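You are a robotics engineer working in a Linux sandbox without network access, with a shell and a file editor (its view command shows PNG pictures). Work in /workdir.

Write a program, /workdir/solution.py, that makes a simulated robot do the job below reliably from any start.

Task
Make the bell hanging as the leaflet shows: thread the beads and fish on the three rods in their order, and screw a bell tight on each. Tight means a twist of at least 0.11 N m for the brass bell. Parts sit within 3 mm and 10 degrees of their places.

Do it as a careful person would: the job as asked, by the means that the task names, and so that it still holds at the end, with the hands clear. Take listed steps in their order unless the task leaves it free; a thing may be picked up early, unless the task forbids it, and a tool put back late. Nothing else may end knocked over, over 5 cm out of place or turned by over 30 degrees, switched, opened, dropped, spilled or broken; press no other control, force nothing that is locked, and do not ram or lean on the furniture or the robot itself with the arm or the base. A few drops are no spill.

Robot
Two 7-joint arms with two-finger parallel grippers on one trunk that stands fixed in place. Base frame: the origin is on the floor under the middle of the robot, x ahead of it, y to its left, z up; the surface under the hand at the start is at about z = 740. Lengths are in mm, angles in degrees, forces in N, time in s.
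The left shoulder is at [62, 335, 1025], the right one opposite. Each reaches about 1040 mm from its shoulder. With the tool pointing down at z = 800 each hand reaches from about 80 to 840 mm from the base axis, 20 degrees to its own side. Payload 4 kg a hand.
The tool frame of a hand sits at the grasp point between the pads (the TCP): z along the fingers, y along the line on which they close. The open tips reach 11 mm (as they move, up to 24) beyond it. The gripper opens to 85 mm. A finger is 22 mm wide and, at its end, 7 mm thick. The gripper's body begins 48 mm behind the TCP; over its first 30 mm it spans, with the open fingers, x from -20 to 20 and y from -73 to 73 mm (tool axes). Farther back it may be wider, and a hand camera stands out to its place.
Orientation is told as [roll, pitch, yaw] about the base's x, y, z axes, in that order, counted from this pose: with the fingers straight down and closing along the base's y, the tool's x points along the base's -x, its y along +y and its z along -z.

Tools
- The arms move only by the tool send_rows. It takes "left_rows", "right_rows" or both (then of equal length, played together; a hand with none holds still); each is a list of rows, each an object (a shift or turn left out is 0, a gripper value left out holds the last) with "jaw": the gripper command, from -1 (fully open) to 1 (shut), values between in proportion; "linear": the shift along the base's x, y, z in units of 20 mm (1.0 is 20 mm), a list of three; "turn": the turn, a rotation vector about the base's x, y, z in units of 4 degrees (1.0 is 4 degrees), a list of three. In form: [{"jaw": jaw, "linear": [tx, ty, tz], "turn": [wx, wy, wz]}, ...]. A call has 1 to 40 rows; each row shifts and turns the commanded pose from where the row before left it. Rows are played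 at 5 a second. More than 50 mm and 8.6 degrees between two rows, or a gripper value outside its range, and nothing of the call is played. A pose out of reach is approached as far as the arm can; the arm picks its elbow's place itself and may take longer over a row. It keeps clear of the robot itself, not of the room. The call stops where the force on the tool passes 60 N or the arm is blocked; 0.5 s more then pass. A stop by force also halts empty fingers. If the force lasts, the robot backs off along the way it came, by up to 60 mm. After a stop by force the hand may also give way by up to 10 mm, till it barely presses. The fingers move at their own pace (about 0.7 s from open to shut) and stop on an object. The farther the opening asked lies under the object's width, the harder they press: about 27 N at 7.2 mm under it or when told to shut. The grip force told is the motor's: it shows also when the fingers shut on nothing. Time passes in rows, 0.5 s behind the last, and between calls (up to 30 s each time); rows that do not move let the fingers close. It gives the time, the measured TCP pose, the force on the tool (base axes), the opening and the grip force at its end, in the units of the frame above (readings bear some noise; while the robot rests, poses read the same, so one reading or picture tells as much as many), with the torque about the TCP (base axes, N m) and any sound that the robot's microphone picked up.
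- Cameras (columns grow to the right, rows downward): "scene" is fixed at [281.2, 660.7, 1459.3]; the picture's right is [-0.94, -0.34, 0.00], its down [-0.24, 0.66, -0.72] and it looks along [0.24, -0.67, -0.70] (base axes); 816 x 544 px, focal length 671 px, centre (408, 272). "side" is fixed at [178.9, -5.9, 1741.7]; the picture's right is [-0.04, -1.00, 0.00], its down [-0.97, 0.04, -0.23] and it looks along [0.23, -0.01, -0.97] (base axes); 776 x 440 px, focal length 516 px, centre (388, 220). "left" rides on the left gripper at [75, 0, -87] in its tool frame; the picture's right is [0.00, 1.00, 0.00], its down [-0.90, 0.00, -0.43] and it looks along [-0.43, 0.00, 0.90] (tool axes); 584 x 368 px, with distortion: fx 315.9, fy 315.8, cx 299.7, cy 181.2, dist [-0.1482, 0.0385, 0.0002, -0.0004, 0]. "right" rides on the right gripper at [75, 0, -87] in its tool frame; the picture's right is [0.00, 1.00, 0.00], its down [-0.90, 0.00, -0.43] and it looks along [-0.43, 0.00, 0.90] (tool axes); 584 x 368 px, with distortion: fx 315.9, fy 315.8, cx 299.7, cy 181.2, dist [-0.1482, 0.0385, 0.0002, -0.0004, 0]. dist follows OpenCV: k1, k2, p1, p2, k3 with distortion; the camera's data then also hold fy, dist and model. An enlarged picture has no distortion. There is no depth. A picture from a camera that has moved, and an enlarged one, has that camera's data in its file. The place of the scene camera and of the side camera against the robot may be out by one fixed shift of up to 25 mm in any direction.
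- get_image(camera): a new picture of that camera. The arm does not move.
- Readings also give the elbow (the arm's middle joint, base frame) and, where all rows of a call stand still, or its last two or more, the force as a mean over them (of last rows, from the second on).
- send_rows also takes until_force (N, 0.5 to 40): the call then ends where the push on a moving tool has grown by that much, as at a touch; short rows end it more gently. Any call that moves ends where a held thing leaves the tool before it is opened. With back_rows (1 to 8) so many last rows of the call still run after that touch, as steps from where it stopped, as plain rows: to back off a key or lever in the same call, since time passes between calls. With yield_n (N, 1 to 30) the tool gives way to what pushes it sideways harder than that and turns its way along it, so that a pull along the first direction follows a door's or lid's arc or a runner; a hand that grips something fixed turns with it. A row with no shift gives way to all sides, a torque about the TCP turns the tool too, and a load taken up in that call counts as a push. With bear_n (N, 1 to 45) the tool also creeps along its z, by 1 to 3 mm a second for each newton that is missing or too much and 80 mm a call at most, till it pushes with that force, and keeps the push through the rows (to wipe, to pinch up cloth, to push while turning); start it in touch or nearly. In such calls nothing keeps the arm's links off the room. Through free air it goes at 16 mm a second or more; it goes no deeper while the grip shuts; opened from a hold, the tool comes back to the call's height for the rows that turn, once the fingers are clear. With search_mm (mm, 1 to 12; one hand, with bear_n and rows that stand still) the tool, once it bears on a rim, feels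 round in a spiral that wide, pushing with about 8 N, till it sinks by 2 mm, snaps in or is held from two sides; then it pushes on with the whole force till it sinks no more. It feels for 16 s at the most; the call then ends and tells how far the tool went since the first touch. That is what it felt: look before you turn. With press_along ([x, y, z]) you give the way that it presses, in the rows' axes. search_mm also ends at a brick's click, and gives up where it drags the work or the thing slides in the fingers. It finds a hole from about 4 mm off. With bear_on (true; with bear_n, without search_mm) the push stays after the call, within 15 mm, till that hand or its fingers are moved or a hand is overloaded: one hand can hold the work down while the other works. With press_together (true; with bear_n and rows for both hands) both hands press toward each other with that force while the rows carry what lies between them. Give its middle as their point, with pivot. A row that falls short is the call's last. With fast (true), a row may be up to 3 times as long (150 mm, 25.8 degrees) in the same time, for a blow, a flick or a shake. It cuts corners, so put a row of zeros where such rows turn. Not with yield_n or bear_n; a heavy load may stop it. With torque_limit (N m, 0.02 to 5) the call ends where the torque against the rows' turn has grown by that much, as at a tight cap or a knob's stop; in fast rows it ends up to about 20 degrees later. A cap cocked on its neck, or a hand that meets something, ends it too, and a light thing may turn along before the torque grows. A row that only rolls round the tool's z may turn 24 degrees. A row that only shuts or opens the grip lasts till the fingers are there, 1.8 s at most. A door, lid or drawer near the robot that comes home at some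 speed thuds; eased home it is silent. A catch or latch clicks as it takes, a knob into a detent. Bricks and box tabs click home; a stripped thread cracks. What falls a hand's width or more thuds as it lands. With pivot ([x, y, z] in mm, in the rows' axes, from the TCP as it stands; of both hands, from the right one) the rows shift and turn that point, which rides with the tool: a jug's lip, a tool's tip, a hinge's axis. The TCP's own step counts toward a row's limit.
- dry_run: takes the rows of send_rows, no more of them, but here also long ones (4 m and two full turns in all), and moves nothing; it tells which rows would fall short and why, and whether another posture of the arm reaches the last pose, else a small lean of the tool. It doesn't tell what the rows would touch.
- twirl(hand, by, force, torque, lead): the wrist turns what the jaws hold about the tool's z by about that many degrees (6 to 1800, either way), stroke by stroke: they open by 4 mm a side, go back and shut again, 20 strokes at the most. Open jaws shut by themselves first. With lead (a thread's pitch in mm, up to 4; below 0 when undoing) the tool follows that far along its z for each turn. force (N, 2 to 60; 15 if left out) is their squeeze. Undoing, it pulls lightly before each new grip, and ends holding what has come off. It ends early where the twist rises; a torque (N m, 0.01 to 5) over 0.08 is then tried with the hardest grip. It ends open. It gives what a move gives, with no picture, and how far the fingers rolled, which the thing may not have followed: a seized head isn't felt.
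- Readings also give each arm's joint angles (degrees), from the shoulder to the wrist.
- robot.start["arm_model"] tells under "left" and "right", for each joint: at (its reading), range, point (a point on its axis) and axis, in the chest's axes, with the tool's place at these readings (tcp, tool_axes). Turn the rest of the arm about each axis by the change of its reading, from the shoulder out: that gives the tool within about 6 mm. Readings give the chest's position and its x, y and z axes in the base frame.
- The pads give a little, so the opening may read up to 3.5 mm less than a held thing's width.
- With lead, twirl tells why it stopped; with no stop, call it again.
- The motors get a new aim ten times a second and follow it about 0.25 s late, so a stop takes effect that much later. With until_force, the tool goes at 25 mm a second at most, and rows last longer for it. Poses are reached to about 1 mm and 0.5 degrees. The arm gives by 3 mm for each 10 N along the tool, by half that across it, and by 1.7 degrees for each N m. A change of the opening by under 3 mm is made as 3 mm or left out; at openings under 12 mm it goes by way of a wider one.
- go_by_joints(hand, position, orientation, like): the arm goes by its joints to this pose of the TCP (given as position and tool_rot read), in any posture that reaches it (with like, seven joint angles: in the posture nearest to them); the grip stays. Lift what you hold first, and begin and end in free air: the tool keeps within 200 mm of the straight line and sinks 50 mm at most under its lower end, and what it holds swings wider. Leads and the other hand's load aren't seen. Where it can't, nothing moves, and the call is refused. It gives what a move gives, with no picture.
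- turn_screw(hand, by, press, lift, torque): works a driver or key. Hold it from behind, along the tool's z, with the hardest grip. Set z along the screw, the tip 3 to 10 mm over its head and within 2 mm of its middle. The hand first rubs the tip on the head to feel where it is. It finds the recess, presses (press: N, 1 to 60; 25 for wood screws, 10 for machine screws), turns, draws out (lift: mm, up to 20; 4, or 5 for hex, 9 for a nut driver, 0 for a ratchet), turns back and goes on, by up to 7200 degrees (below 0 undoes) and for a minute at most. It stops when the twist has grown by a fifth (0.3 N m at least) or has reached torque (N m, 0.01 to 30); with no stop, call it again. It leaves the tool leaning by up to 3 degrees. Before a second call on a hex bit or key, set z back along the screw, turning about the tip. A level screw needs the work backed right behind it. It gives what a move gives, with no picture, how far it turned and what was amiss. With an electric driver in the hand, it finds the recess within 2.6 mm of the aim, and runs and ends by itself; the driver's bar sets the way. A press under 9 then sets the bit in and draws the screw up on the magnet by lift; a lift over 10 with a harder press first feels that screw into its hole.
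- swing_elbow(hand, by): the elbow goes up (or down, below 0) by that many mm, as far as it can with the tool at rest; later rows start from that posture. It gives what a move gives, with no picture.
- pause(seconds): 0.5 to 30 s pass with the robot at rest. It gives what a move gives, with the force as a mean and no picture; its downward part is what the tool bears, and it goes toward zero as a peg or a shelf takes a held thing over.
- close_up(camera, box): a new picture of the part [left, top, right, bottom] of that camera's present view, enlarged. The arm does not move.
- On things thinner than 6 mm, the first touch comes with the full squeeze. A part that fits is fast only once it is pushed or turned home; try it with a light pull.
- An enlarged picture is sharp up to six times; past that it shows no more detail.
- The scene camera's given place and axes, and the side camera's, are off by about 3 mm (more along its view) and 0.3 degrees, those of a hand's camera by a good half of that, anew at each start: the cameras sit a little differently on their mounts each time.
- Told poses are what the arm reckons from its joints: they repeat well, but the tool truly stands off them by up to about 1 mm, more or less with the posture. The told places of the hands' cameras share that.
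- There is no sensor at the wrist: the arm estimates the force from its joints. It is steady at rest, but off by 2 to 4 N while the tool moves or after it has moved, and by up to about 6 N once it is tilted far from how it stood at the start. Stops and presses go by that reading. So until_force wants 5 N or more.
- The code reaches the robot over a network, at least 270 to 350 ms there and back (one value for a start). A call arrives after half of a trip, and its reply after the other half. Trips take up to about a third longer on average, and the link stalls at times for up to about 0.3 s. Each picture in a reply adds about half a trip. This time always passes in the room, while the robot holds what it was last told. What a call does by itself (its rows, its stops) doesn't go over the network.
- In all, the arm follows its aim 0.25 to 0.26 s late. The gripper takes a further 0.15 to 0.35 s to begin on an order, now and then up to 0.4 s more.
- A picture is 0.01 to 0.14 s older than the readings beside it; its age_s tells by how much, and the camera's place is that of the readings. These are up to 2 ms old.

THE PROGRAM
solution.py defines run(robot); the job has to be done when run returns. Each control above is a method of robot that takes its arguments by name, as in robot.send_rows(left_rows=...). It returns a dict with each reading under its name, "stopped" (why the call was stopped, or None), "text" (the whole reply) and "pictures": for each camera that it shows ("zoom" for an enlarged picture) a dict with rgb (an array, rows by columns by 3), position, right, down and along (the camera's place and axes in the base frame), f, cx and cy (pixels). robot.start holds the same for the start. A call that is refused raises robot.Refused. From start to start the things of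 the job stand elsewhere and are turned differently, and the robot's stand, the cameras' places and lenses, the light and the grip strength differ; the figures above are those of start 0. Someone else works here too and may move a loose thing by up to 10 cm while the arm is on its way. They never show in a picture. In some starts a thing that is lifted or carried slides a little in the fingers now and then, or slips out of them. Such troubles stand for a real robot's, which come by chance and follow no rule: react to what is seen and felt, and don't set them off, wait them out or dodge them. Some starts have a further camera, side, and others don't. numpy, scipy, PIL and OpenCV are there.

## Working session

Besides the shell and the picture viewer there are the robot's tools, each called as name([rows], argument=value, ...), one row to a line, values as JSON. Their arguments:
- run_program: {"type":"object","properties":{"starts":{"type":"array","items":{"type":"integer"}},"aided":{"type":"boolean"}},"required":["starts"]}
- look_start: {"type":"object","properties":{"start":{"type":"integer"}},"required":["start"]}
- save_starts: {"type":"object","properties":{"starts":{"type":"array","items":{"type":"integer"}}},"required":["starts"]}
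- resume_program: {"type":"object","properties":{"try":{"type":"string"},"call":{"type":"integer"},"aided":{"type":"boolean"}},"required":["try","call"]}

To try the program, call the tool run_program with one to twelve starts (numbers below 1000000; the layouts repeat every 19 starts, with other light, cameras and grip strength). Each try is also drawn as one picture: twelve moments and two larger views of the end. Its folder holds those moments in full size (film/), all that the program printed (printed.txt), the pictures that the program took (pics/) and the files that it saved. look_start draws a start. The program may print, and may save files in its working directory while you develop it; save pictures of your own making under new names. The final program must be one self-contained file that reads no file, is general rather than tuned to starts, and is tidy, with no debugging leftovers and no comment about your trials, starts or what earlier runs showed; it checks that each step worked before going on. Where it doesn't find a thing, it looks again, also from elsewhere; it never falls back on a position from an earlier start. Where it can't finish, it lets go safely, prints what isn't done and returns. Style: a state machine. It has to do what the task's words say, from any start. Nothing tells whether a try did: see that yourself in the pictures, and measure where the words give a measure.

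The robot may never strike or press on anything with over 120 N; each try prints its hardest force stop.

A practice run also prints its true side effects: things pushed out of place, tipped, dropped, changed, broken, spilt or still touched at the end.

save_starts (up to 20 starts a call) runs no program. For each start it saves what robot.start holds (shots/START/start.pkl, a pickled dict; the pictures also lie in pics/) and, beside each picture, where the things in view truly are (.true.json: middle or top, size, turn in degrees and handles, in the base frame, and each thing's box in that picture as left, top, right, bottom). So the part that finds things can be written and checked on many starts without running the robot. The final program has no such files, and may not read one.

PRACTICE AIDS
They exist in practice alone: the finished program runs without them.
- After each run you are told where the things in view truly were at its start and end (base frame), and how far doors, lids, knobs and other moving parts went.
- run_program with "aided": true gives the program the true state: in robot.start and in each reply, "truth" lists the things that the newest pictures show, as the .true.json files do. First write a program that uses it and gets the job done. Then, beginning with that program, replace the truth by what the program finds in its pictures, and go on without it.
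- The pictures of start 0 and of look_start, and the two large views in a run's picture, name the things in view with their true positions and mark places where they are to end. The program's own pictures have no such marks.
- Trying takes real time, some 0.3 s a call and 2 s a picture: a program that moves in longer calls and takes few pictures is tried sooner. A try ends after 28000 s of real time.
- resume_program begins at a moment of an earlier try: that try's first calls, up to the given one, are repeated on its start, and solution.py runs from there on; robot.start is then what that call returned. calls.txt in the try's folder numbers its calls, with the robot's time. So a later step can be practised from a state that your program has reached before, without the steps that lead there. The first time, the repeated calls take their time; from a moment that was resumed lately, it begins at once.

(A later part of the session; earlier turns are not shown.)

```bash
cd /workdir; cat src/p5_plan.py; cat dev/hook_skew.py dev/hook_drop.py dev/build.sh dev/wrap.py dev/resume.py; ls runs
```

```text
# ---------------------------------------------------------------- choosing grips and places

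MOST_LEAN = 55.0            # of the tool from the vertical
MOST_SLANT = 30.0           # of the tool from a part's hole, for threading
BELL_SEAT = 3.0             # a bell stands this much higher before it is screwed on
RELAY_COST = 9.0            # of setting a part down and taking it anew
STRADDLE = 41.0             # the opening at which the finger tips meet a fish's head and tail
STROKE = 150.0              # degrees, in spinning a bell down
PUSH = 45                   # how far a part that can't be gripped is pushed
ROOM_COST = {5: 0.0, 3: 0.7, 1: 3.0, 0: np.inf}


@dataclass
class Hold:
    """How a part sits in the hand."""
    shape: Shape
    held: Pose               # the part in the tool frame
    width: float
    opening: float

    def upright(self):
        """The same hold, with the end of the hole that faces the palm as the part's top where it has two."""
        if self.shape is BELL or self.held.R[2, 2] <= 0:
            return self
        return replace(self, held=Pose(self.held.p, self.held.R @ turn(X, 180)))

    def slant(self):
        return angle(self.held.R[:, 2], -Z)

    def tool_for(self, part_pose):
        return part_pose @ self.held.inverse()

    def hover(self, part_pose, tip):
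        """The tool pose from which the camera sees the part and, just below and beside it, a rod's tip."""
        tool = self.tool_for(part_pose.at_height(tip[2] + self.shape.half_height + 12))
        overhang = (self.shape.points @ self.held.R[0]).max()
        return tool.shifted(-(overhang + 13) * unit(tool.R[:, 0] * [1, 1, 0]))

    def threadable(self):
        """Whether it can go on a rod as it is held; a fish has to be held by its sides."""
        return self.slant() < MOST_SLANT + 1 and abs(self.width - self.shape.width) < 1

    def least_fall(self, attitude):
        """How far over the mat the part is, in this attitude, when the hand is just clear of it."""
        tool = self.tool_for(Pose(rest_height(self.shape, attitude) * Z, attitude))
        if angle(tool.R[:, 2], -Z) > MOST_LEAN:
            return np.inf
        fingers, body = (tool.to_base(points)[:, 2].min() for points in hand_points(self.opening, self.width))
        return max(0.5, 2.2 - fingers, 3.2 - body)

    def resting_attitude(self):
        """How the part can be set down from this hold, or None.

        If possible it stands, or leans so little that it rights itself; else it lies on its side.
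        """
        excess = max(0.0, self.slant() - MOST_LEAN + 0.1)
        toward_upright = turn(unit(np.cross(-self.held.R[2], Z)), excess)
        if excess < (5 if self.shape is BELL else 18) and self.least_fall(toward_upright) < 5:
            return toward_upright
        on_side = turn(swing(unit(self.held.R[2] * [self.shape is not FISH, 1, 0]), -Z))
        return on_side if self.least_fall(on_side) < 6 else None


@dataclass
class Grip:
    arm: Arm
    part: Part
    rod: str                 # None for a part that is only to be moved out of the way
    tool: Pose
    hold: Hold
    cost: float


@dataclass
class Pinch:
    """A line along which the pads can close on a part, in the part's frame."""
    closing: np.ndarray
    width: float
    middle: np.ndarray
    depths: tuple            # how far the tips may reach past the middle, the best first
    sides: tuple = (0, 3, -3, 6, -6)
    least_slant: float = 0.0


def pinches(shape):
    if shape is FISH:
        return [pinch for s in (1, -1) for pinch in (
            Pinch(s * Y, 14.0, 2 * X, (2, -1, -4, -7), (0, 4, -4, 9, -9)),
            Pinch(s * Z, 29.0, 0 * X, (5, 3, 1, -1.5, -3.5), (0, 5, -5, 11, -11, 16, -16)),
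            Pinch(s * X, FISH_LENGTH, FISH_MIDDLE, (5, 3, 1, -1.5, -3.5), (0,), 65),
            Pinch(s * X, FISH_LENGTH, FISH_MIDDLE, (14, 12), (0, 5, -5)))]
    middle, depths = (9 * Z, (9, 6, 3)) if shape is BELL else (0 * Z, (5, 3.5, 2))
    return ([Pinch(s * Z, 2 * shape.half_height, 0 * Z, (5, 3, 1)) for s in (1, -1)]
            + [Pinch(turn(Z, a) @ Y, shape.width, middle, depths) for a in range(0, 360, 15)])


def approaches(part):
    """The ways in which the hand can come at the part, cheapest first: cost, tool axes (part frame), pinch."""
    found = []
    for pinch in pinches(part.shape):
        closing = pinch.closing
        for slant in range(-180, 180, 10) if abs(part.pose.R[2] @ closing) < 0.5 else ():
            along = turn(closing, slant) @ (Y if closing[2] else -Z)
            lean, off_hole = angle(part.pose.R @ along, -Z), angle(along, -Z)
            if part.shape is not BELL:
                off_hole = min(off_hole, 180 - off_hole)
            if lean <= MOST_LEAN and off_hole >= pinch.least_slant:
                found.append((lean / 20 + off_hole / 14, np.c_[np.cross(closing, along), closing, along], pinch))
    return sorted(found, key=lambda approach: approach[0])


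def holds(part, R, pinch):
    """The holds of one approach, cheapest first: cost, tool pose, hold.

    They differ by where the part comes to lie on the pads, and by the opening.
    """
    options = [(0.4 * (pinch.depths[0] - depth) + 0.25 * abs(side) + (11 - spare) / 3, depth, side, spare)
               for depth in pinch.depths for side in pinch.sides for spare in (11, 7)]
    for cost, depth, side, spare in sorted(options):
        tool = Pose(pinch.middle + R @ [side, 0, depth - tip_reach(pinch.width)], R)
        yield cost, part.pose @ tool, Hold(part.shape, tool.inverse(), pinch.width, pinch.width + spare).upright()


class Planner:
    """Chooses how to take a part, and how to stand the hand to thread it or set it down."""

    def __init__(self, bench, arms):
        self.bench, self.arms = bench, arms
        self.shunned = []        # arms, each with a tool pose at which a grip or a move has failed

    @staticmethod
    def turning(arm, tool):
        """A small cost for turning the hand away from how it stands."""
        return np.linalg.norm(turn_of(tool.R @ arm.pose.R.T)) / 200

    def strain(self, arm, tool):
        """The arm's strain at this pose and on the last of the way there; infinite near a shunned pose."""
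        if any(other is arm and np.linalg.norm(pose.p - tool.p) < 60
               and np.linalg.norm(turn_of(pose.R @ tool.R.T)) < 35 for other, pose in self.shunned):
            return np.inf
        return max(arm.joints.strain(tool), arm.joints.strain(tool.backed(60)))

    def threading(self, arm, hold, rod, terrain):
        """Where the part is to be let go on the rod, and the cost; None if it can't be threaded so."""
        hold = replace(hold, held=Pose(hold.held.p * [1, 0, 1], hold.held.R))
        seat = self.bench.seat(rod, hold.shape).shifted((BELL_SEAT if hold.shape is BELL else 0.8) * Z)
        tip = self.bench.rod_tip(rod)
        slide = tip[2] - seat.p[2] + hold.shape.half_height
        best = (None, np.inf)
        turned = [seat @ Pose(np.zeros(3), turn(Z, yaw)) for yaw in range(0, 1 if hold.shape is FISH else 360, 20)]
        for pose in sorted(turned, key=lambda pose: self.turning(arm, hold.tool_for(pose))):
            tool = hold.tool_for(pose)
            cost = self.turning(arm, tool)
            if cost < best[1] - 0.2:
                rise = next((rise for rise in np.arange(0, max(slide - 12, 1), 3.0)
                             if terrain.room(tool.shifted(rise * Z), hold.opening, hold.width) >= 3), np.inf)
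                cost += rise / 30
            if cost < best[1] - 0.2:
                cost += arm.joints.strain(tool.shifted((slide + 8) * Z))
            if cost < best[1] - 0.2:
                cost += arm.joints.strain(hold.hover(pose, tip)) / 2
            if cost < best[1] - 0.2:
                best = (pose.shifted(rise * Z), cost)
        return best

    def setting_down(self, arm, kind, hold, rod, terrain):
        """A pose for the part on a free spot of the mat, from where it can be taken on toward the rod, or None."""
        attitude = hold.resting_attitude()
        if attitude is None:
            return None
        fall, options = hold.least_fall(attitude), []
        for rank, spot in enumerate(terrain.free_spots(np.array([420.0, 0.0, MAT_Z]), 8)):
            for yaw in range(0, 360, 30):
                pose = Pose(spot + (rest_height(hold.shape, attitude) + fall) * Z, turn(Z, yaw) @ attitude)
                tool = hold.tool_for(pose)
                cost = 0.5 * rank + self.turning(arm, tool) + ROOM_COST[terrain.room(tool, hold.opening, hold.width)]
                if np.isfinite(cost):
                    options.append((cost + self.strain(arm, tool), pose))
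        poses = [pose for cost, pose in sorted(options, key=lambda option: option[0]) if np.isfinite(cost)]
        for pose in poses[:24:3] if rod else ():
            onward = self.grip(Part(kind, pose.shifted(-fall * Z)), rod, arm)
            if onward and onward.cost < (RELAY_COST if attitude[2, 2] > 0.5 else 2 * RELAY_COST + 3):
                return pose
        return poses[0] if poses else None

    def twirling(self, bell, busy_arm):
        """The arm and the tool pose from which a stroke turns a bell: upright, or leaning the least it can."""
        for lean, arm in product(np.arange(0, 6, 0.5), sorted(self.arms, key=lambda arm: arm is not busy_arm)):
            outward = unit((bell.pose.p - arm.joints.shoulder) * [1, 1, 0])
            R = turn(np.cross(outward, Z), lean) @ tool_turn(heading(-outward) + STROKE / 2)
            tool = Pose(bell.pose.p + 9 * Z, R).backed(6)
            if np.isfinite(arm.joints.strain(tool.backed(25))):
                return arm, tool
        raise OutOfReach("no arm gets over the bell")

    def straightening(self, rod, pose, way, busy_arm):
        """The arm, and its tool poses before and at the touch, that turn a fish on the rod that way to that pose.

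        One finger pushes on the end that stands out. The other stays clear: a push on the rod would tip the bar.
        """
        terrain, options = Terrain(self.bench, self.bench.stacks[rod]), []
        for lean, side, camera in product((55, 45), (1, -1), (1, -1)):
            R = tool_turn(90 * side * camera, camera * lean)
            end = way * side * (STRADDLE / 2 + 7) * X
            corner = end + R @ [-11 * camera, 0, tip_reach(STRADDLE)]
            touch = pose @ Pose(FISH_MIDDLE + end - side * FISH.width / 2 * Y, turn(Z, 6 * way))
            tools = [touch @ Pose(-side * away * Y - corner, R) for away in (30, 0)]
            room = min(terrain.room(tool, STRADDLE, STRADDLE) for tool in tools)
            for arm in self.arms if room else ():
                cost = ROOM_COST[room] + max(map(arm.joints.strain, tools)) + (55 - lean) / 10 + (arm is not busy_arm)
                options.append((cost, arm, tools))
        cost, arm, tools = min(options, key=lambda option: option[0], default=(np.inf, None, None))
        if np.isinf(cost):
            raise OutOfReach("no hand gets at the fish")
        return arm, *tools

    def free_ways(self, part, terrain):
        """The level shifts along which the part can slide, those that end near a free spot first."""
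        def jam(shift):
            return np.mean(points[:, 2] + 3 < terrain.bare[terrain.plan.index(points + shift)])

        points, spots, shifts = part.points(), np.array(terrain.free_spots(part.pose.p, 8)), []
        for way in ring(1.0, 0.0, 24):
            free = list(takewhile(lambda along: jam(along * way) < jam(0) + 0.05, range(5, PUSH + 1, 5)))
            shifts += [along * way for along in free[2:][-1:]]
        return sorted(shifts, key=lambda shift: np.linalg.norm(spots - part.pose.p - shift, axis=1).min())

    def pushing(self, part, busy_arm):
        """The arm, and its tool poses from and to which the shut fingers push the part into the open, or None."""
        with_part, terrain = Terrain(self.bench), Terrain(self.bench, [part])
        for shift, side, lean, yaw in product(self.free_ways(part, terrain), (0, 0.4, -0.4, 0.8, -0.8),
                                              (0 * X, -Y, X, -X), range(0, 360, 90)):
            way = Pose(part.pose.p, turn(Z, heading(shift))).at_height(part.points()[:, 2].max() - 6)
            R, across = way.R @ turn(lean, 30) @ tool_turn(yaw), way.to_local(part.points())[:, 1]
            aside = np.interp(side, (-1, 1), (across.min(), across.max()))
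            starts = (Pose(way.to_base([-back, aside, 0]), R).backed(tip_reach(0)) for back in range(16, 56, 4))
            start = next((tool for tool in starts if with_part.room(tool, 0, 0)), None)
            if start and all(with_part.room(start.backed(back), 0, 0) for back in (15, 35)):
                path = [start.shifted(along * (shift + 4 * unit(shift))) for along in (0.25, 0.5, 0.75, 1)]
                for arm in sorted(self.arms, key=lambda arm: arm is not busy_arm):
                    if (all(terrain.room(tool, 0, 0) for tool in path)
                            and self.strain(arm, start) + arm.joints.strain(path[-1]) < 4):
                        return arm, start, path[-1]
        return None

    def grip(self, part, rod, busy_arm):
        """The cheapest grip that brings the part toward the rod (or to a free spot, with no rod), or None."""
        terrain, best, least, onward = Terrain(self.bench, [part]), None, np.inf, {}

        def onward_cost(arm, hold):
            axes = hold.held.R if hold.shape is FISH else hold.held.R[:, 2]
            key = (arm, hold.opening, *np.round(np.r_[hold.held.p, axes.ravel()], 1))
            if key not in onward:
                direct = self.threading(arm, hold, rod, terrain)[1] if rod and hold.threadable() else np.inf
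                attitude = hold.resting_attitude()
                by_way_of_mat = np.inf if attitude is None else RELAY_COST * (1 if attitude[2, 2] > 0.5 else 2)
                onward[key] = min(direct, by_way_of_mat)
            return onward[key]

        for approach_cost, R, pinch in approaches(part):
            strains = {}
            for hold_cost, tool, hold in holds(part, R, pinch):
                if approach_cost + hold_cost + (0 if rod and hold.threadable() else RELAY_COST) > least:
                    break
                room = min(terrain.room(tool.backed(back), hold.opening, hold.width) for back in (0, 15, 35))
                for arm in self.arms if room else ():
                    cost = (approach_cost + hold_cost + ROOM_COST[room] + self.turning(arm, tool)
                            + (arm is not busy_arm) + max(0.0, -arm.sign * tool.p[1] - 100) / 60)
                    if cost < least and arm not in strains:
                        strains[arm] = self.strain(arm, tool)
                    if cost < least and cost + strains[arm] < least:
                        cost += strains[arm] + onward_cost(arm, hold)
                        if cost < least:
                            best, least = Grip(arm, part, rod, tool, hold, cost), cost
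        return best
< truncated lines 276-293 >
..._check2(s):
    r = _check(s); step = 14 - len(s.todo); sg = 1 if int(s.bench.bar.p[0] / 50 + .5) % 2 else -1
    if r is State.SEARCH or CTX.get(("done", step)): return r
    CTX["done", step] = True
    if step == 4: knock(s, "middle", 1, 18 * sg); return State.INSPECT
    if step == 5: knock(s, "right", 1, -22 * sg); return State.INSPECT
    if step == 11: knock(s, "left", 1, -17 * sg)
    if step == 13: knock(s, "middle", 3 if sg > 0 else 1, 17)
    return r
Job.check = _check2
_st = Job.straighten
def _st2(s):
    log("    askew", s.askew()); r = _st(s); truth_now("straightened"); return r
Job.straighten = _st2
_tw = Arm.twirl
def _tw2(s, *a):
    r = _tw(s, *a)
    if r or a[0] < 0: truth_now("twirl")
    return r
Arm.twirl = _tw2

# ---- test hook: lets each fish fall twice near its rod, turns two fish far; ends after the last fish
_aim = Job.aim
def _aim2(s):
    r = _aim(s); step = 14 - len(s.todo)
    if r is State.THREAD and CTX.get(("done", step), 0) < 2 and s.hold.shape is FISH:
        n = CTX["done", step] = CTX.get(("done", step), 0) + 1
        rng = np.random.default_rng(10 * step + n + int(s.bench.bar.p[0] + 7 * s.bench.bar.p[1] + 1e4))
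        goal = Pose(s.arm.aim.p + np.r_[rng.uniform(-28, 28), rng.uniform(-30, 30), 10], turn(Z, rng.uniform(-30, 30)) @ s.arm.aim.R)
        s.visit(s.arm, [goal])
        try: s.arm.set_gap(s.hold.opening + 10)
        except Dropped: pass
        s.robot.pause(seconds=1.5)
        log("    HOOK DROP at", s.arm.pose.to_base(s.hold.held.p) - s.bench.bar.p, "bar", s.bench.bar.p)
        s.visits.clear()
        raise Dropped
    return r
Job.aim = _aim2
def truth_now(tag):
    r = CTX["job"].arm.reply
    T = [(t["name"][:3], int(t["yaw"] + 90), t["tilt"] % 180) for t in r.get("truth", []) if t["name"].split()[-1] in ("fish", "bar") and t["centre"][2] > 790]
    log("    TRUTH", tag, T)
def knock(s, rod, place, ds):
    CTX["state"] = "hook"
    try:
      for d in ds:
        pose = s.bench.seat(rod, FISH, place) @ Pose(0 * Z, turn(Z, d))
        arm, before, touching = s.planner.straightening(rod, pose, s.arm)
        s.use(arm).set_gap(STRAIGHTEDGE); arm.fly(before, s.terrain())
        st = arm.line(touching, 2, until_force=6); log("    hook", rod, place, d, arm.side, bool(st))
        arm.line(before, 8); truth_now("hook"); s.bench.stacks[rod][place].pose = pose
    except Blocked as e: log("    hook failed", e)
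_next = Job.next
def _next2(s):
    step = 14 - len(s.todo); sg = 1 if int(s.bench.bar.p[0] / 50 + s.bench.bar.p[1] / 50 + .5) % 2 else -1
    if step == 9 and not CTX.get("knocked"):
        CTX["knocked"] = True; s.visits.clear()
        knock(s, *(("middle", 1) if sg > 0 else ("right", 1)), [20 * sg, 40 * sg, 60 * sg, 75 * sg]); return State.INSPECT
    r = _next(s)
    return State.FINISH if step == 9 else r
Job.next = _next2
_st = Job.straighten
def _st2(s):
    log("    askew", s.askew()); r = _st(s); truth_now("straightened"); return r
Job.straighten = _st2
Job.report = lambda s: print("left", len(s.todo))
#!/bin/bash
# build.sh [dev]: concatenates src into solution.py
cd /workdir
python - "$1" <<'P'
import sys,glob
files=sorted(glob.glob('src/p*.py'))
s="\n\n\n".join(open(f).read().strip("\n") for f in files)+"\n"
if sys.argv[1]=='dev': s+=open('dev/wrap.py').read()
open('solution.py','w').write(s)
compile(s,'solution.py','exec')
print(files,len(s.splitlines()),'lines')
P


# ======== dev wrapper
import pickle, time, traceback
np.set_printoptions(precision=1, suppress=True, linewidth=250)
LOGF = None
RECORD = []
CTX = {"state": "", "job": None, "truth": None, "t": 0, "indent": ""}
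def log(*a):
    print(*a, file=LOGF, flush=True)
class Spy:
    def __init__(s, robot): s.r = robot; s.start = robot.start; s.Refused = robot.Refused; s.n = 0
    def __getattr__(s, name):
        f = getattr(s.r, name)
        def g(**k):
            s.n += 1
            try: r = f(**k)
            except s.Refused as e:
                log("    REFUSED", name, str(e)[:200]); raise
            CTX["t"] = r.get("t", CTX["t"]); CTX["n"] = s.n
            if "truth" in r and name in ("close_up", "get_image"): CTX["truth"] = r["truth"]
            if name == "dry_run":
                if "fall short" in r["text"]: log("    dry:", r["text"][:200].replace("\n", " "))
            elif r.get("stopped") and not (CTX["state"] == "thread" and "as was asked" in r["stopped"]) or "heard" in r["text"] or name == "twirl":
                side = "left" if "left_rows" in k or k.get("hand") == "left" else "right"
                log("    stop", name, f"#{s.n}", str(r.get("stopped"))[:110], np.array(r[side + "_position"]), np.array(r[side + "_tool_rot"]) if name == "twirl" else "", r[side + "_joint angles"][6] if name == "twirl" else "", np.array(r[side + "_ft_force"]),
                    {a: r[a] for a in r if a in ("fingers rolled", "strokes", "sound", "heard")}, r["text"][r["text"].find("heard") - 10:][:80] if "heard" in r["text"] else "")
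            return r
        return g
_vi = View.__init__
def _vinit(s, picture, tool, gap, mount):
    _vi(s, picture, tool, gap, mount)
    j = CTX["job"]
    d = {k: picture[k] for k in ("f", "cx", "cy", "position", "right", "down", "along")}
    d.update(rgb=cv2.imencode(".jpg", picture["rgb"], [cv2.IMWRITE_JPEG_QUALITY, 97, cv2.IMWRITE_JPEG_SAMPLING_FACTOR, cv2.IMWRITE_JPEG_SAMPLING_FACTOR_444])[1].tobytes(),
             tool_p=tool.p, tool_R=tool.R, gap=gap, mount=(mount.p, mount.R), tag=CTX["state"], truth=CTX["truth"], n=CTX.get("n"), fits=[], side=j.arm.side, step=14 - len(j.todo),
             held=(j.hold.held.p, j.hold.held.R, j.hold.width) if j.hold else None, kind=j.grip.part.kind if j.grip else None,
             bar=(j.bench.bar.p, j.bench.bar.R) if j.bench else None)
    s.rec = d; s.idx = len(RECORD); RECORD.append(d)
View.__init__ = _vinit
def nearest_truth(kind, p):
    T = [t for t in CTX["truth"] or [] if t["name"].split()[-1] == kind.split()[-1]]
    if not T: return ""
    t = min(T, key=lambda t: np.linalg.norm(np.array(t["centre"]) - p))
    return f"| true d={p - np.array(t['centre'])} yaw {t['yaw']} tilt {t['tilt']}"
def mid(part): return part.pose.to_base([5.75, 0, 0]) if part.shape is FISH else part.pose.p
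def tell(part): return f"{part.kind} {mid(part)} tilt {part.tilt():.0f} yaw {heading(part.pose.R[:, 0]):.0f} sh {part.share:.2f}"
_pf = Part.fitted
def _fitted(s, views, doubt, **o):
    r = _pf(s, views, doubt, **o)
    CTX["view"] = views[0]
    if CTX["state"] in ("grasp", "check", "straighten", "inspect") and len(views) == 1 and not views[0].rec["fits"]:
        views[0].rec["fits"].append((r.kind, r.pose.p, r.pose.R))
        log(f"    fit v{views[0].idx}", tell(r), "moved", r.pose.p - s.pose.p, nearest_truth(r.kind, mid(r)))
    return r
Part.fitted = _fitted
_mh = Job.measure_hold
def _measure_hold(s):
    old = s.hold.held
    r = _mh(s); view = CTX["view"]
    new = s.hold.held; part = Part(s.grip.part.kind, view.tool @ new)
    part.share = match([part.shape], part.pose, [view], 0.6).share()
    view.rec["fits"].append((part.kind, part.pose.p, part.pose.R))
    log(f"    hold v{view.idx} gap {s.arm.gap} held", new.p, "d", new.p - old.p, "dturn", turn_of(new.R @ old.R.T), f"slant {s.hold.slant():.0f} sh {part.share:.2f}", nearest_truth(part.kind, mid(part)))
    return r
Job.measure_hold = _measure_hold
_sr = Bench.sight_tip
def _sight_tip(s, rod, view):
    old = s.rod_tip(rod); r = _sr(s, rod, view)
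    view.rec["tip"] = r
    log("    rod", rod, r, "d", None if r is None else r - old)
    return r
Bench.sight_tip = _sight_tip
_sp = Bench.sight_part
def _sight_part(s, rod, place, view):
    r = _sp(s, rod, place, view)
    if not r: log("    NOT SEEN", rod, place, f"v{view.idx}")
    return r
Bench.sight_part = _sight_part
def P2(p): return None if p is None else (p.p.copy(), p.R.copy())
def snap(j):
    b = j.bench; pt = lambda q: (q.kind, P2(q.pose), q.share, q.views, q.failures)
    return dict(state=CTX["state"], n=CTX.get("n", 0), todo=list(j.todo), tight=set(j.tight), arm=j.arm.side, view=len(RECORD),
                arms=[(P2(a.pose), P2(a.mount), a.q, a.gap) for a in j.arms], hold=j.hold and (j.grip.part.kind, P2(j.hold.held), j.hold.width, j.hold.opening),
                bench=b and dict(bar=P2(b.bar), holder=P2(b.holder), mat=P2(b.mat), leaflet=P2(b.leaflet), strips=[P2(q) for q in b.strips],
                                 loose=[pt(q) for q in b.loose], stacks={r: [pt(q) for q in st] for r, st in b.stacks.items()}))
SNAPS = []
_settle, _line = Arm.settle, Arm.line
def _settle2(s, pose):
    n = CTX["n"]; r = _settle(s, pose); CTX["target"] = pose
    log("    settle calls", CTX["n"] - n, "err(tool)", (s.pose.p - pose.p) @ pose.R, "aim", (s.aim.p - pose.p) @ pose.R, "turn", turn_of(pose.R.T @ s.pose.R)); return r
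def _line2(s, pose, step=25.0, **o):
    r = _line(s, pose, step, **o)
    if o and CTX["state"] == "thread":
        t = CTX["target"]; d = s.pose.p - t.p
        log("    descent", "STOP" if r else "ok", f"depth {-d[2] - 4:.1f} lat(tool)", (d * [1, 1, 0]) @ t.R[:, :2], "F", s.reading("ft_force"))
    return r
Arm.settle, Arm.line = _settle2, _line2
_cal = calibrate
def calibrate(bar, mount, views):
    r = _cal(bar, mount, views); log("    cal", len(views), r[0].p, f"{heading(r[0].R[:, 0]):.1f}", r[1].p, turn_of(r[1].R @ mount.R.T), f"{r[2]:.2f}"); return r
def wrap_state(name):
    f = getattr(Job, name)
    def g(s):
        CTX["state"] = name; t0 = time.process_time(); SNAPS.append(snap(s))
        log(f"{name.upper()} #{CTX.get('n', 0)} t={CTX['t']:.0f}", s.todo[0] if s.todo and name in ("choose", "search") else "")
        try: r = f(s)
        except Exception as e:
            log("    EXC", type(e).__name__, e); ODD.append(f"{14 - len(s.todo)}:{name}!{type(e).__name__}"); raise
        if name in ("choose", "look") and s.grip and r.name in ("LOOK", "GRASP"):
            G = s.grip
            log("   ", tell(G.part), nearest_truth(G.part.kind, mid(G.part)) if name == "look" else "", f"-> {G.arm.side} {G.rod} cost {G.cost:.1f} lean {angle(G.tool.R[:, 2], -Z):.0f} yaw {G.tool.lean_and_yaw()[1]:.0f} slant {G.hold.slant():.0f} w {G.hold.width:.0f}+{G.hold.opening - G.hold.width:.0f} cpu {time.process_time() - t0:.1f}")
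        if name in ("survey", "search"): log("    loose", len(s.bench.loose), [(p.kind[:3] + p.kind[-4:], *p.pose.p.round().astype(int).tolist(), round(float(p.share), 2)) for p in s.bench.loose] if len(s.bench.loose) + len(s.bench.threaded()) != 14 else "")
        if r is not None and r.name not in EXPECT.get(name, (r.name,)): log("    !!", name, "->", r.name); ODD.append(f"{14 - len(s.todo)}:{name}>{r.name.lower()}")
        return r
    setattr(Job, name, g)
ODD = []
EXPECT = dict(push_free=[], find_bar=["CALIBRATE"], calibrate=["SURVEY"], survey=["CHOOSE"], choose=["LOOK"], look=["GRASP"], grasp=["AIM"], aim=["THREAD"], thread=["CHECK"], check=["NEXT", "TIGHTEN"], tighten=["INSPECT"], recover=[], search=[], inspect=["NEXT"])
for _s in State:
    if _s.name != "DONE": wrap_state(_s.name.lower())
def run(robot):
    global LOGF
    LOGF = open("log.txt", "w")
    spy = Spy(robot); job = CTX["job"] = Job(spy)
    try: job.run()
    except Exception:
        log(traceback.format_exc()); print(traceback.format_exc()[-600:])
    finally:
        log("END", CTX["t"]); print(f"t={CTX[chr(116)]:.0f}", " ".join(ODD)[:300])
        pickle.dump(RECORD, open("log.pkl", "wb")); pickle.dump(SNAPS, open("snaps.pkl", "wb"))
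        if job.bench: print("skews", [round(k[2]) for k in job.bench.skews()])
# usage: resume.py RUN CALL [hookfile] : solution.py that takes up the recorded job state at that call
import sys,pickle,subprocess,base64
run,call=sys.argv[1],int(sys.argv[2])
subprocess.run(['/workdir/dev/build.sh','dev'])
S=[s for s in pickle.load(open(f'/workdir/runs/{run}/snaps.pkl','rb')) if s['n']==call][-1]
k=int(run.split('start')[-1])
st=pickle.load(open(f'/workdir/shots/{k%19}/start.pkl','rb'))
import numpy as np
def plain(o):
    if isinstance(o,np.ndarray): return o.tolist()
    if isinstance(o,np.generic): return o.item()
    if isinstance(o,dict): return {k:plain(v) for k,v in o.items()}
    if isinstance(o,(list,tuple)): return [plain(v) for v in o]
    if isinstance(o,set): return list(o)
    return o
code=f'''
SNAP={plain(S)!r}
MODEL={plain(st["arm_model"])!r}
def PO(t): return t and Pose(np.array(t[0]),np.array(t[1]))
def resumed_job(robot):
    st=dict(robot.pause(seconds=0.5)); st["arm_model"]=MODEL
    st["pictures"]={{s:robot.get_image(camera=s)["pictures"][s] for s in("left","right")}}
    spy=Spy(robot); spy.start=st; spy.n=SNAP["n"]; CTX["n"]=spy.n
    j=CTX["job"]=Job(spy); B=SNAP["bench"]; b=j.bench=Bench(PO(B["bar"]))
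    pt=lambda t: Part(t[0],PO(t[1]),t[2],0,t[3],t[4])
    for n in("holder","mat","leaflet"): setattr(b,n,PO(B[n]))
    b.strips=[PO(q) for q in B["strips"]]; b.loose=[pt(t) for t in B["loose"]]; b.stacks={{r:[pt(t) for t in s] for r,s in B["stacks"].items()}}
    for a,t in zip(j.arms,SNAP["arms"]): a.mount=PO(t[1])
    j.arm=j.arms[SNAP["arm"]=="right"]; j.todo=[tuple(t) for t in SNAP["todo"]]; j.tight=set(SNAP["tight"]); j.planner=Planner(b,j.arms)
    if SNAP["hold"]:
        kind,held,w,o=SNAP["hold"]; j.hold=Hold(KINDS[kind][0],PO(held),w,o); j.arm.load=j.hold.held.to_base(j.hold.shape.points)
        j.grip=Grip(j.arm,Part(kind,j.arm.pose@j.hold.held),j.rod,j.arm.pose,j.hold,0)
    return j
def run(robot):
    global LOGF
    LOGF=open("log.txt","w"); job=resumed_job(robot)
    try: body(job,robot)
    except Exception:
        log(traceback.format_exc()); print(traceback.format_exc()[-900:])
    finally:
        pickle.dump(RECORD,open("log.pkl","wb")); pickle.dump(SNAPS,open("snaps.pkl","wb"))
def body(job,robot):
    first=State[SNAP["state"].upper()]
    job.ready=lambda:first
    job.run()
'''
with open('/workdir/solution.py','a') as f:
    f.write(code)
    if len(sys.argv)>3: f.write(open(sys.argv[3]).read())
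002_start0
003_start0
004_start16
004_start3
005_start0
006_start0
007_start0
008_start0
009_start0
010_start22
010_start27
011_start124
011_start144
011_start164
011_start20
011_start206
011_start226
011_start246
011_start40
011_start61
011_start81
012_start0
013_start39
013_start41
013_start43
013_start48
013_start50
013_start54
014_start54
015_start54
016_start54
018_start48
018_start54
018_start58
018_start59
018_start61
018_start65
019_start63
019_start64
019_start66
019_start68
019_start70
019_start71
019_start77
019_start78
020_start82
020_start85
020_start88
020_start89
020_start91
020_start93
020_start94
020_start96
021_start82
022_start82
023_start82
024_start100
024_start101
024_start102
024_start97
024_start98
024_start99
025_start103
025_start104
025_start105
025_start106
025_start107
025_start108
026_start300
026_start301
026_start302
026_start303
026_start304
026_start305
026_start306
026_start307
027_start305
028_start305
029_start305
030_start307
031_start307
032_start307
```

```bash
cd /workdir; dev/build.sh dev; cp -r src /tmp/src_033; python -c "print([(n,n%19) for n in (310,311,312,324,343)])"
```

```text
['src/p0_head.py', 'src/p1_shapes.py', 'src/p2_vision.py', 'src/p3_find.py', 'src/p3b_bench.py', 'src/p4_arm.py', 'src/p5_plan.py', 'src/p6_job.py'] 2303 lines
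[(310, 6), (311, 7), (312, 8), (324, 1), (343, 1)]
```

run_program(starts=[310,324,312])

```text
start 310: the program ran to its end; ended at 1507 s after 773 calls; force stops 0; side effects: none; picture: runs/033_start310/film.png
truly, at the start (base frame, mm): red barrel bead middle [305.0, -66.0, 756.0], turned -15.0 degrees; green fish middle [395.0, 355.0, 762.0], turned -180.0 degrees; yellow barrel bead middle [346.0, 123.0, 756.0], turned 82.0 degrees; yellow barrel bead middle [347.0, -26.0, 756.0], turned -20.0 degrees; orange fish middle [258.0, 299.0, 762.0], turned 83.0 degrees; white barrel bead middle [415.0, -59.0, 756.0], turned -70.0 degrees; blue fish middle [604.0, 343.0, 747.0], turned -52.0 degrees; red barrel bead middle [365.0, 221.0, 756.0], turned -88.0 degrees; red barrel bead middle [534.0, -67.0, 756.0], turned -136.0 degrees; green fish middle [292.0, 187.0, 762.0], turned 139.0 degrees; yellow barrel bead middle [377.0, 445.0, 756.0], turned 95.0 degrees; brass bell middle [400.0, -105.0, 768.0], turned 89.0 degrees; brass bell middle [326.0, -138.0, 768.0], turned -1.0 degrees; brass bell middle [260.0, -39.0, 768.0], turned 4.0 degrees; bell peg strip middle [415.0, -180.0, 757.0], turned -90.0 degrees; fish peg strip middle [415.0, 310.0, 763.0], turned -90.0 degrees
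truly, at the end (base frame, mm): red barrel bead middle [451.0, 109.0, 877.0], turned -17.0 degrees; green fish middle [450.0, 13.0, 808.0], turned -90.0 degrees; yellow barrel bead middle [450.0, 109.0, 785.0], turned 98.0 degrees; yellow barrel bead middle [450.0, 199.0, 831.0], turned -34.0 degrees; orange fish middle [451.0, 103.0, 808.0], turned -90.0 degrees; white barrel bead middle [450.0, 109.0, 831.0], turned -78.0 degrees; blue fish middle [451.0, 104.0, 854.0], turned -90.0 degrees; red barrel bead middle [450.0, 199.0, 785.0], turned -83.0 degrees; red barrel bead middle [451.0, 20.0, 785.0], turned -149.0 degrees; green fish middle [449.0, 193.0, 808.0], turned -90.0 degrees; yellow barrel bead middle [451.0, 19.0, 831.0], turned 87.0 degrees; brass bell middle [450.0, 19.0, 860.0], turned 60.0 degrees; brass bell middle [450.0, 109.0, 906.0], turned -35.0 degrees; brass bell middle [450.0, 199.0, 860.0], turned -19.0 degrees; fish peg strip middle [415.0, 310.0, 763.0], turned -90.0 degrees; bell peg strip middle [415.0, -180.0, 757.0], turned -90.0 degrees
t=1507 5:thread>aim 9:grasp>look 9:aim>set_down 9:grasp>look 9:look>choose 9:aim>set_down
skews [-1, 0, -1, 0]

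start 324: the program ran to its end; ended at 1599 s after 771 calls; force stops 0; side effects: none; picture: runs/033_start324/film.png
truly, at the start (base frame, mm): red barrel bead middle [570.0, -195.0, 756.0], turned -90.0 degrees; green fish middle [586.0, -79.0, 762.0], turned -150.0 degrees; yellow barrel bead middle [625.0, 72.0, 756.0], turned -69.0 degrees; yellow barrel bead middle [630.0, -205.0, 756.0], turned -90.0 degrees; orange fish middle [689.0, 222.0, 772.0], turned -13.0 degrees; white barrel bead middle [573.0, -157.0, 756.0], turned -26.0 degrees; blue fish middle [563.0, 77.0, 762.0], turned 118.0 degrees; red barrel bead middle [565.0, 137.0, 756.0], turned 31.0 degrees; red barrel bead middle [524.0, -74.0, 756.0], turned 141.0 degrees; green fish middle [503.0, 199.0, 762.0], turned 114.0 degrees; yellow barrel bead middle [682.0, 361.0, 751.0], turned 150.0 degrees; brass bell middle [672.0, -167.0, 768.0], turned 85.0 degrees; brass bell middle [554.0, -239.0, 768.0], turned -177.0 degrees; brass bell middle [829.0, -12.0, 768.0], turned -83.0 degrees; bell peg strip middle [665.0, -280.0, 757.0], turned -90.0 degrees; fish peg strip middle [665.0, 210.0, 763.0], turned -90.0 degrees
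truly, at the end (base frame, mm): red barrel bead middle [701.0, -84.0, 785.0], turned -121.0 degrees; green fish middle [700.0, 90.0, 808.0], turned -90.0 degrees; yellow barrel bead middle [701.0, 6.0, 785.0], turned -57.0 degrees; yellow barrel bead middle [701.0, 96.0, 831.0], turned -124.0 degrees; orange fish middle [701.0, 0.0, 808.0], turned -90.0 degrees; white barrel bead middle [701.0, 6.0, 831.0], turned -39.0 degrees; blue fish middle [701.0, 0.0, 854.0], turned -90.0 degrees; red barrel bead middle [700.0, 96.0, 785.0], turned 40.0 degrees; red barrel bead middle [701.0, 6.0, 877.0], turned 112.0 degrees; green fish middle [702.0, -90.0, 808.0], turned -90.0 degrees; yellow barrel bead middle [702.0, -84.0, 831.0], turned 103.0 degrees; brass bell middle [702.0, -84.0, 860.0], turned 53.0 degrees; brass bell middle [701.0, 6.0, 906.0], turned 73.0 degrees; brass bell middle [701.0, 96.0, 860.0], turned -123.0 degrees
t=1599 9:thread>aim 9:aim!Blocked 9:recover>aim 9:aim>set_down 11:aim>set_down
skews [-1, 0, 0, 0]

start 312: the program ran to its end; ended at 1365 s after 727 calls; force stops 0; side effects: none; picture: runs/033_start312/film.png
truly, at the start (base frame, mm): red barrel bead middle [362.0, -139.0, 756.0], turned 65.0 degrees; green fish middle [285.0, 154.0, 759.0], turned -172.0 degrees; yellow barrel bead middle [374.0, -16.0, 756.0], turned -114.0 degrees; yellow barrel bead middle [401.0, -160.0, 756.0], turned 86.0 degrees; orange fish middle [312.0, 32.0, 762.0], turned -61.0 degrees; white barrel bead middle [395.0, -203.0, 756.0], turned -76.0 degrees; blue fish middle [288.0, 288.0, 760.0], turned -153.0 degrees; red barrel bead middle [372.0, 275.0, 756.0], turned -161.0 degrees; red barrel bead middle [545.0, -220.0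, 756.0], turned -141.0 degrees; green fish middle [449.0, 188.0, 772.0], turned -20.0 degrees; yellow barrel bead middle [430.0, 76.0, 756.0], turned 170.0 degrees; brass bell middle [413.0, -266.0, 778.0], turned 158.0 degrees; brass bell middle [475.0, -343.0, 756.0], turned 10.0 degrees; brass bell middle [420.0, -82.0, 768.0], turned -68.0 degrees; hanging bar middle [500.0, 10.0, 825.0], turned -90.0 degrees; fish peg strip middle [465.0, 210.0, 763.0], turned -90.0 degrees
truly, at the end (base frame, mm): red barrel bead middle [500.0, 12.0, 877.0], turned 77.0 degrees; green fish middle [501.0, -85.0, 808.0], turned -90.0 degrees; yellow barrel bead middle [499.0, 101.0, 831.0], turned -102.0 degrees; yellow barrel bead middle [501.0, -79.0, 831.0], turned 93.0 degrees; orange fish middle [500.0, 6.0, 808.0], turned -91.0 degrees; white barrel bead middle [500.0, 12.0, 831.0], turned -86.0 degrees; blue fish middle [500.0, 6.0, 854.0], turned -90.0 degrees; red barrel bead middle [500.0, 102.0, 785.0], turned -160.0 degrees; red barrel bead middle [501.0, -78.0, 785.0], turned -116.0 degrees; green fish middle [499.0, 95.0, 808.0], turned -89.0 degrees; yellow barrel bead middle [500.0, 12.0, 785.0], turned -180.0 degrees; brass bell middle [500.0, -79.0, 860.0], turned 146.0 degrees; brass bell middle [500.0, 11.0, 906.0], turned -110.0 degrees; brass bell middle [500.0, 101.0, 860.0], turned -82.0 degrees; bell peg strip middle [465.0, -280.0, 757.0], turned -90.0 degrees; fish peg strip middle [465.0, 210.0, 763.0], turned -90.0 degrees
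t=1365 5:thread>aim 5:thread>aim 13:aim>set_down
skews [0, -1, -1, 0]
```

```bash
cd /workdir; for s in 310 324 312; do echo == $s; grep -n -A14 "^TIGHTEN" runs/033_start$s/log.txt | grep -v "fit v" | cut -c1-260 | head -50; done
```

```text
== 310
240:TIGHTEN #556 t=970 
241-    settle calls 1 err(tool) [ 0.   0.4 -0.4] aim [0. 0. 0.] turn [-0.1 -0.1 -0. ]
242-    stop twirl #594 the twist at the wrist rose to the torque asked for [450.8 196.9 879.2] [   0.3   -0.1 -125.7] -15.2 [-0.7 -0.7 -2.2] {'fingers rolled': 233.0, 'strokes': 4} 
243-INSPECT #598 t=1108 
249-NEXT #607 t=1116 
250-CHOOSE #607 t=1116 ('bell', 'right')
251-    bell [ 399.3 -105.7  768. ] tilt 2 yaw 1 sh 0.68  -> right right cost 0.4 lean 2 yaw -14 slant 0 w 33+11 cpu 0.6
252-LOOK #607 t=1116 
253-    bell [ 399.  -105.5  769.8] tilt 1 yaw -1 sh 0.81  -> right right cost 0.1 lean 1 yaw -16 slant 0 w 33+11 cpu 3.5
254-GRASP #615 t=1130 
--
264:TIGHTEN #638 t=1164 
265-    settle calls 2 err(tool) [ 0.3 -0.1 -0.9] aim [-0.3  0.   0.6] turn [ 0.1 -0.1  0.1]
266-    stop twirl #677 the twist at the wrist rose to the torque asked for [449.3  18.9 879.4] [  0.3   0.1 102.7] -123.6 [-1.3 -2.   0.2] {'fingers rolled': 242.0, 'strokes': 3} 
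267-INSPECT #679 t=1289 
274-NEXT #690 t=1302 
275-CHOOSE #690 t=1302 ('bell', 'middle')
276-    bell [ 325.4 -137.8  770.6] tilt 2 yaw 5 sh 0.66  -> right middle cost 0.6 lean 2 yaw -10 slant 0 w 33+11 cpu 0.5
277-LOOK #690 t=1302 
278-    bell [ 324.8 -138.4  769.7] tilt 1 yaw -1 sh 0.85  -> right middle cost 0.3 lean 1 yaw -16 slant 0 w 33+11 cpu 2.4
--
289:TIGHTEN #720 t=1350 
290-    settle calls 1 err(tool) [-0.1  0.3 -0.1] aim [0. 0. 0.] turn [ 0.1 -0.1 -0.1]
291-    stop twirl #758 the twist at the wrist rose to the torque asked for [449.2 108.3 924.6] [   0.3    0.  -138.5] -24.7 [-0.1  1.  -0.2] {'fingers rolled': 262.0, 'strokes': 4} 
292-INSPECT #760 t=1486 
300-NEXT #771 t=1495 
301-FINISH #771 t=1495 
302-END 1507.1
== 324
234:TIGHTEN #542 t=1016 
235-    settle calls 1 err(tool) [ 0.   0.4 -0.5] aim [0. 0. 0.] turn [ 0.1 -0.  -0.1]
236-    stop twirl #580 the twist at the wrist rose to the torque asked for [699.2  99.2 878.7] [ -0.1  -0.5 160.1] 10.2 [ 2.1 -0.6  0. ] {'fingers rolled': 234.0, 'strokes': 4} 
237-INSPECT #582 t=1149 
243-NEXT #591 t=1158 
244-CHOOSE #591 t=1158 ('bell', 'right')
245-    bell [ 672.3 -166.6  767.6] tilt 2 yaw 4 sh 0.76  -> right right cost 1.8 lean 2 yaw -86 slant 0 w 33+11 cpu 1.1
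246-LOOK #591 t=1158 
247-    bell [ 671.8 -166.9  768.4] tilt 1 yaw 4 sh 0.78  -> right right cost 0.7 lean 1 yaw -86 slant 0 w 33+11 cpu 2.9
248-GRASP #601 t=1181 
--
258:TIGHTEN #624 t=1214 
259-    settle calls 2 err(tool) [-0.1 -0.   1. ] aim [ 0.7  0.6 -0.8] turn [ 0.2 -0.2 -0.1]
260-    stop twirl #663 the twist at the wrist rose to the torque asked for [699.9 -81.9 877.9] [   0.3   -0.3 -159.3] -10.3 [-0.2 -2.4  0.7] {'fingers rolled': 233.0, 'strokes': 4} 
261-INSPECT #667 t=1350 
268-NEXT #677 t=1359 
269-CHOOSE #677 t=1359 ('bell', 'middle')
270-    bell [ 553.8 -239.5  766.6] tilt 2 yaw 9 sh 0.62  -> right middle cost 2.5 lean 18 yaw -7 slant 20 w 33+11 cpu 3.6
271-LOOK #677 t=1359 
272-    bell [ 553.8 -239.2  768.4] tilt 1 yaw -7 sh 0.74  -> right middle cost 2.5 lean 10 yaw -52 slant 10 w 33+11 cpu 6.1
--
283:TIGHTEN #706 t=1415 
284-    settle calls 2 err(tool) [-0.4  0.1  1.1] aim [ 0.4 -0.2 -0.5] turn [-0.1  0.2  0.1]
285-    stop twirl #754 the twist at the wrist rose to the torque asked for [694.3  14.6 929.3] [ -0.3   4.8 148.2] 12.0 [ 1.  -0.1  0.8] {'fingers rolled': 233.0, 'strokes': 4} 
286-INSPECT #758 t=1579 
294-NEXT #769 t=1588 
295-FINISH #769 t=1588 
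296-END 1599.1
== 312
214:TIGHTEN #476 t=780 
215-    settle calls 1 err(tool) [-0.1 -0.4 -1.1] aim [0. 0. 0.] turn [ 0.   0.3 -0.1]
216-    settle calls 3 err(tool) [-0.9  0.1 -0.9] aim [-0.3  0.4  2.3] turn [-0.1  0.1 -0.4]
217-    settle calls 2 err(tool) [ 0.2 -0.2 -1.6] aim [-0.1  0.4  2. ] turn [-0.1  0.1 -0.5]
218-    stop twirl #519 the twist at the wrist rose to the torque asked for [501.5  98.6 880.2] [  0.   -0.1 108.4] -123.4 [ 0.3  0.1 -1.3] {'fingers rolled': 214.0, 'strokes': 3} 
219-INSPECT #521 t=908 
225-NEXT #531 t=921 
226-CHOOSE #531 t=921 ('bell', 'right')
227-    bell [ 413.3 -266.9  778.5] tilt 1 yaw 3 sh 0.58  -> right right cost 0.7 lean 1 yaw -42 slant 0 w 33+11 cpu 0.7
228-LOOK #531 t=921 
--
240:TIGHTEN #561 t=968 
241-    settle calls 3 err(tool) [ 0.3  0.4 -0.5] aim [-0.1  0.1 -0.1] turn [ 0.2 -0.2 -0. ]
242-    stop twirl #601 the twist at the wrist rose to the torque asked for [500.2 -80.8 878.9] [ 0.2 -0.1 90. ] -123.8 [ 2.1  0.6 -2.5] {'fingers rolled': 243.0, 'strokes': 3} 
243-INSPECT #603 t=1093 
250-NEXT #614 t=1107 
251-CHOOSE #614 t=1107 ('bell', 'middle')
252-    bell [ 476.5 -344.5  754.8] tilt 60 yaw -10 sh 0.56  -> right middle cost 4.1 lean 40 yaw 81 slant 20 w 33+11 cpu 0.4
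253-LOOK #614 t=1107 
254-    bell [ 474.8 -344.4  755.8] tilt 89 yaw 3 sh 0.74  -> right middle cost 15.1 lean 49 yaw 94 slant 40 w 33+11 cpu 2.0
--
275:TIGHTEN #671 t=1215 
276-    settle calls 3 err(tool) [ 0.5  0.3 -0.2] aim [ 0.9  0.3 -0.1] turn [-0.2  0.1 -0.1]
277-    stop twirl #711 the twist at the wrist rose to the torque asked for [501.    9.9 924.9] [ 0.1  0.1 87.4] -122.7 [-0.1 -0.5 -1. ] {'fingers rolled': 234.0, 'strokes': 3} 
278-INSPECT #713 t=1340 
286-NEXT #725 t=1354 
287-FINISH #725 t=1354 
288-END 1364.9
```

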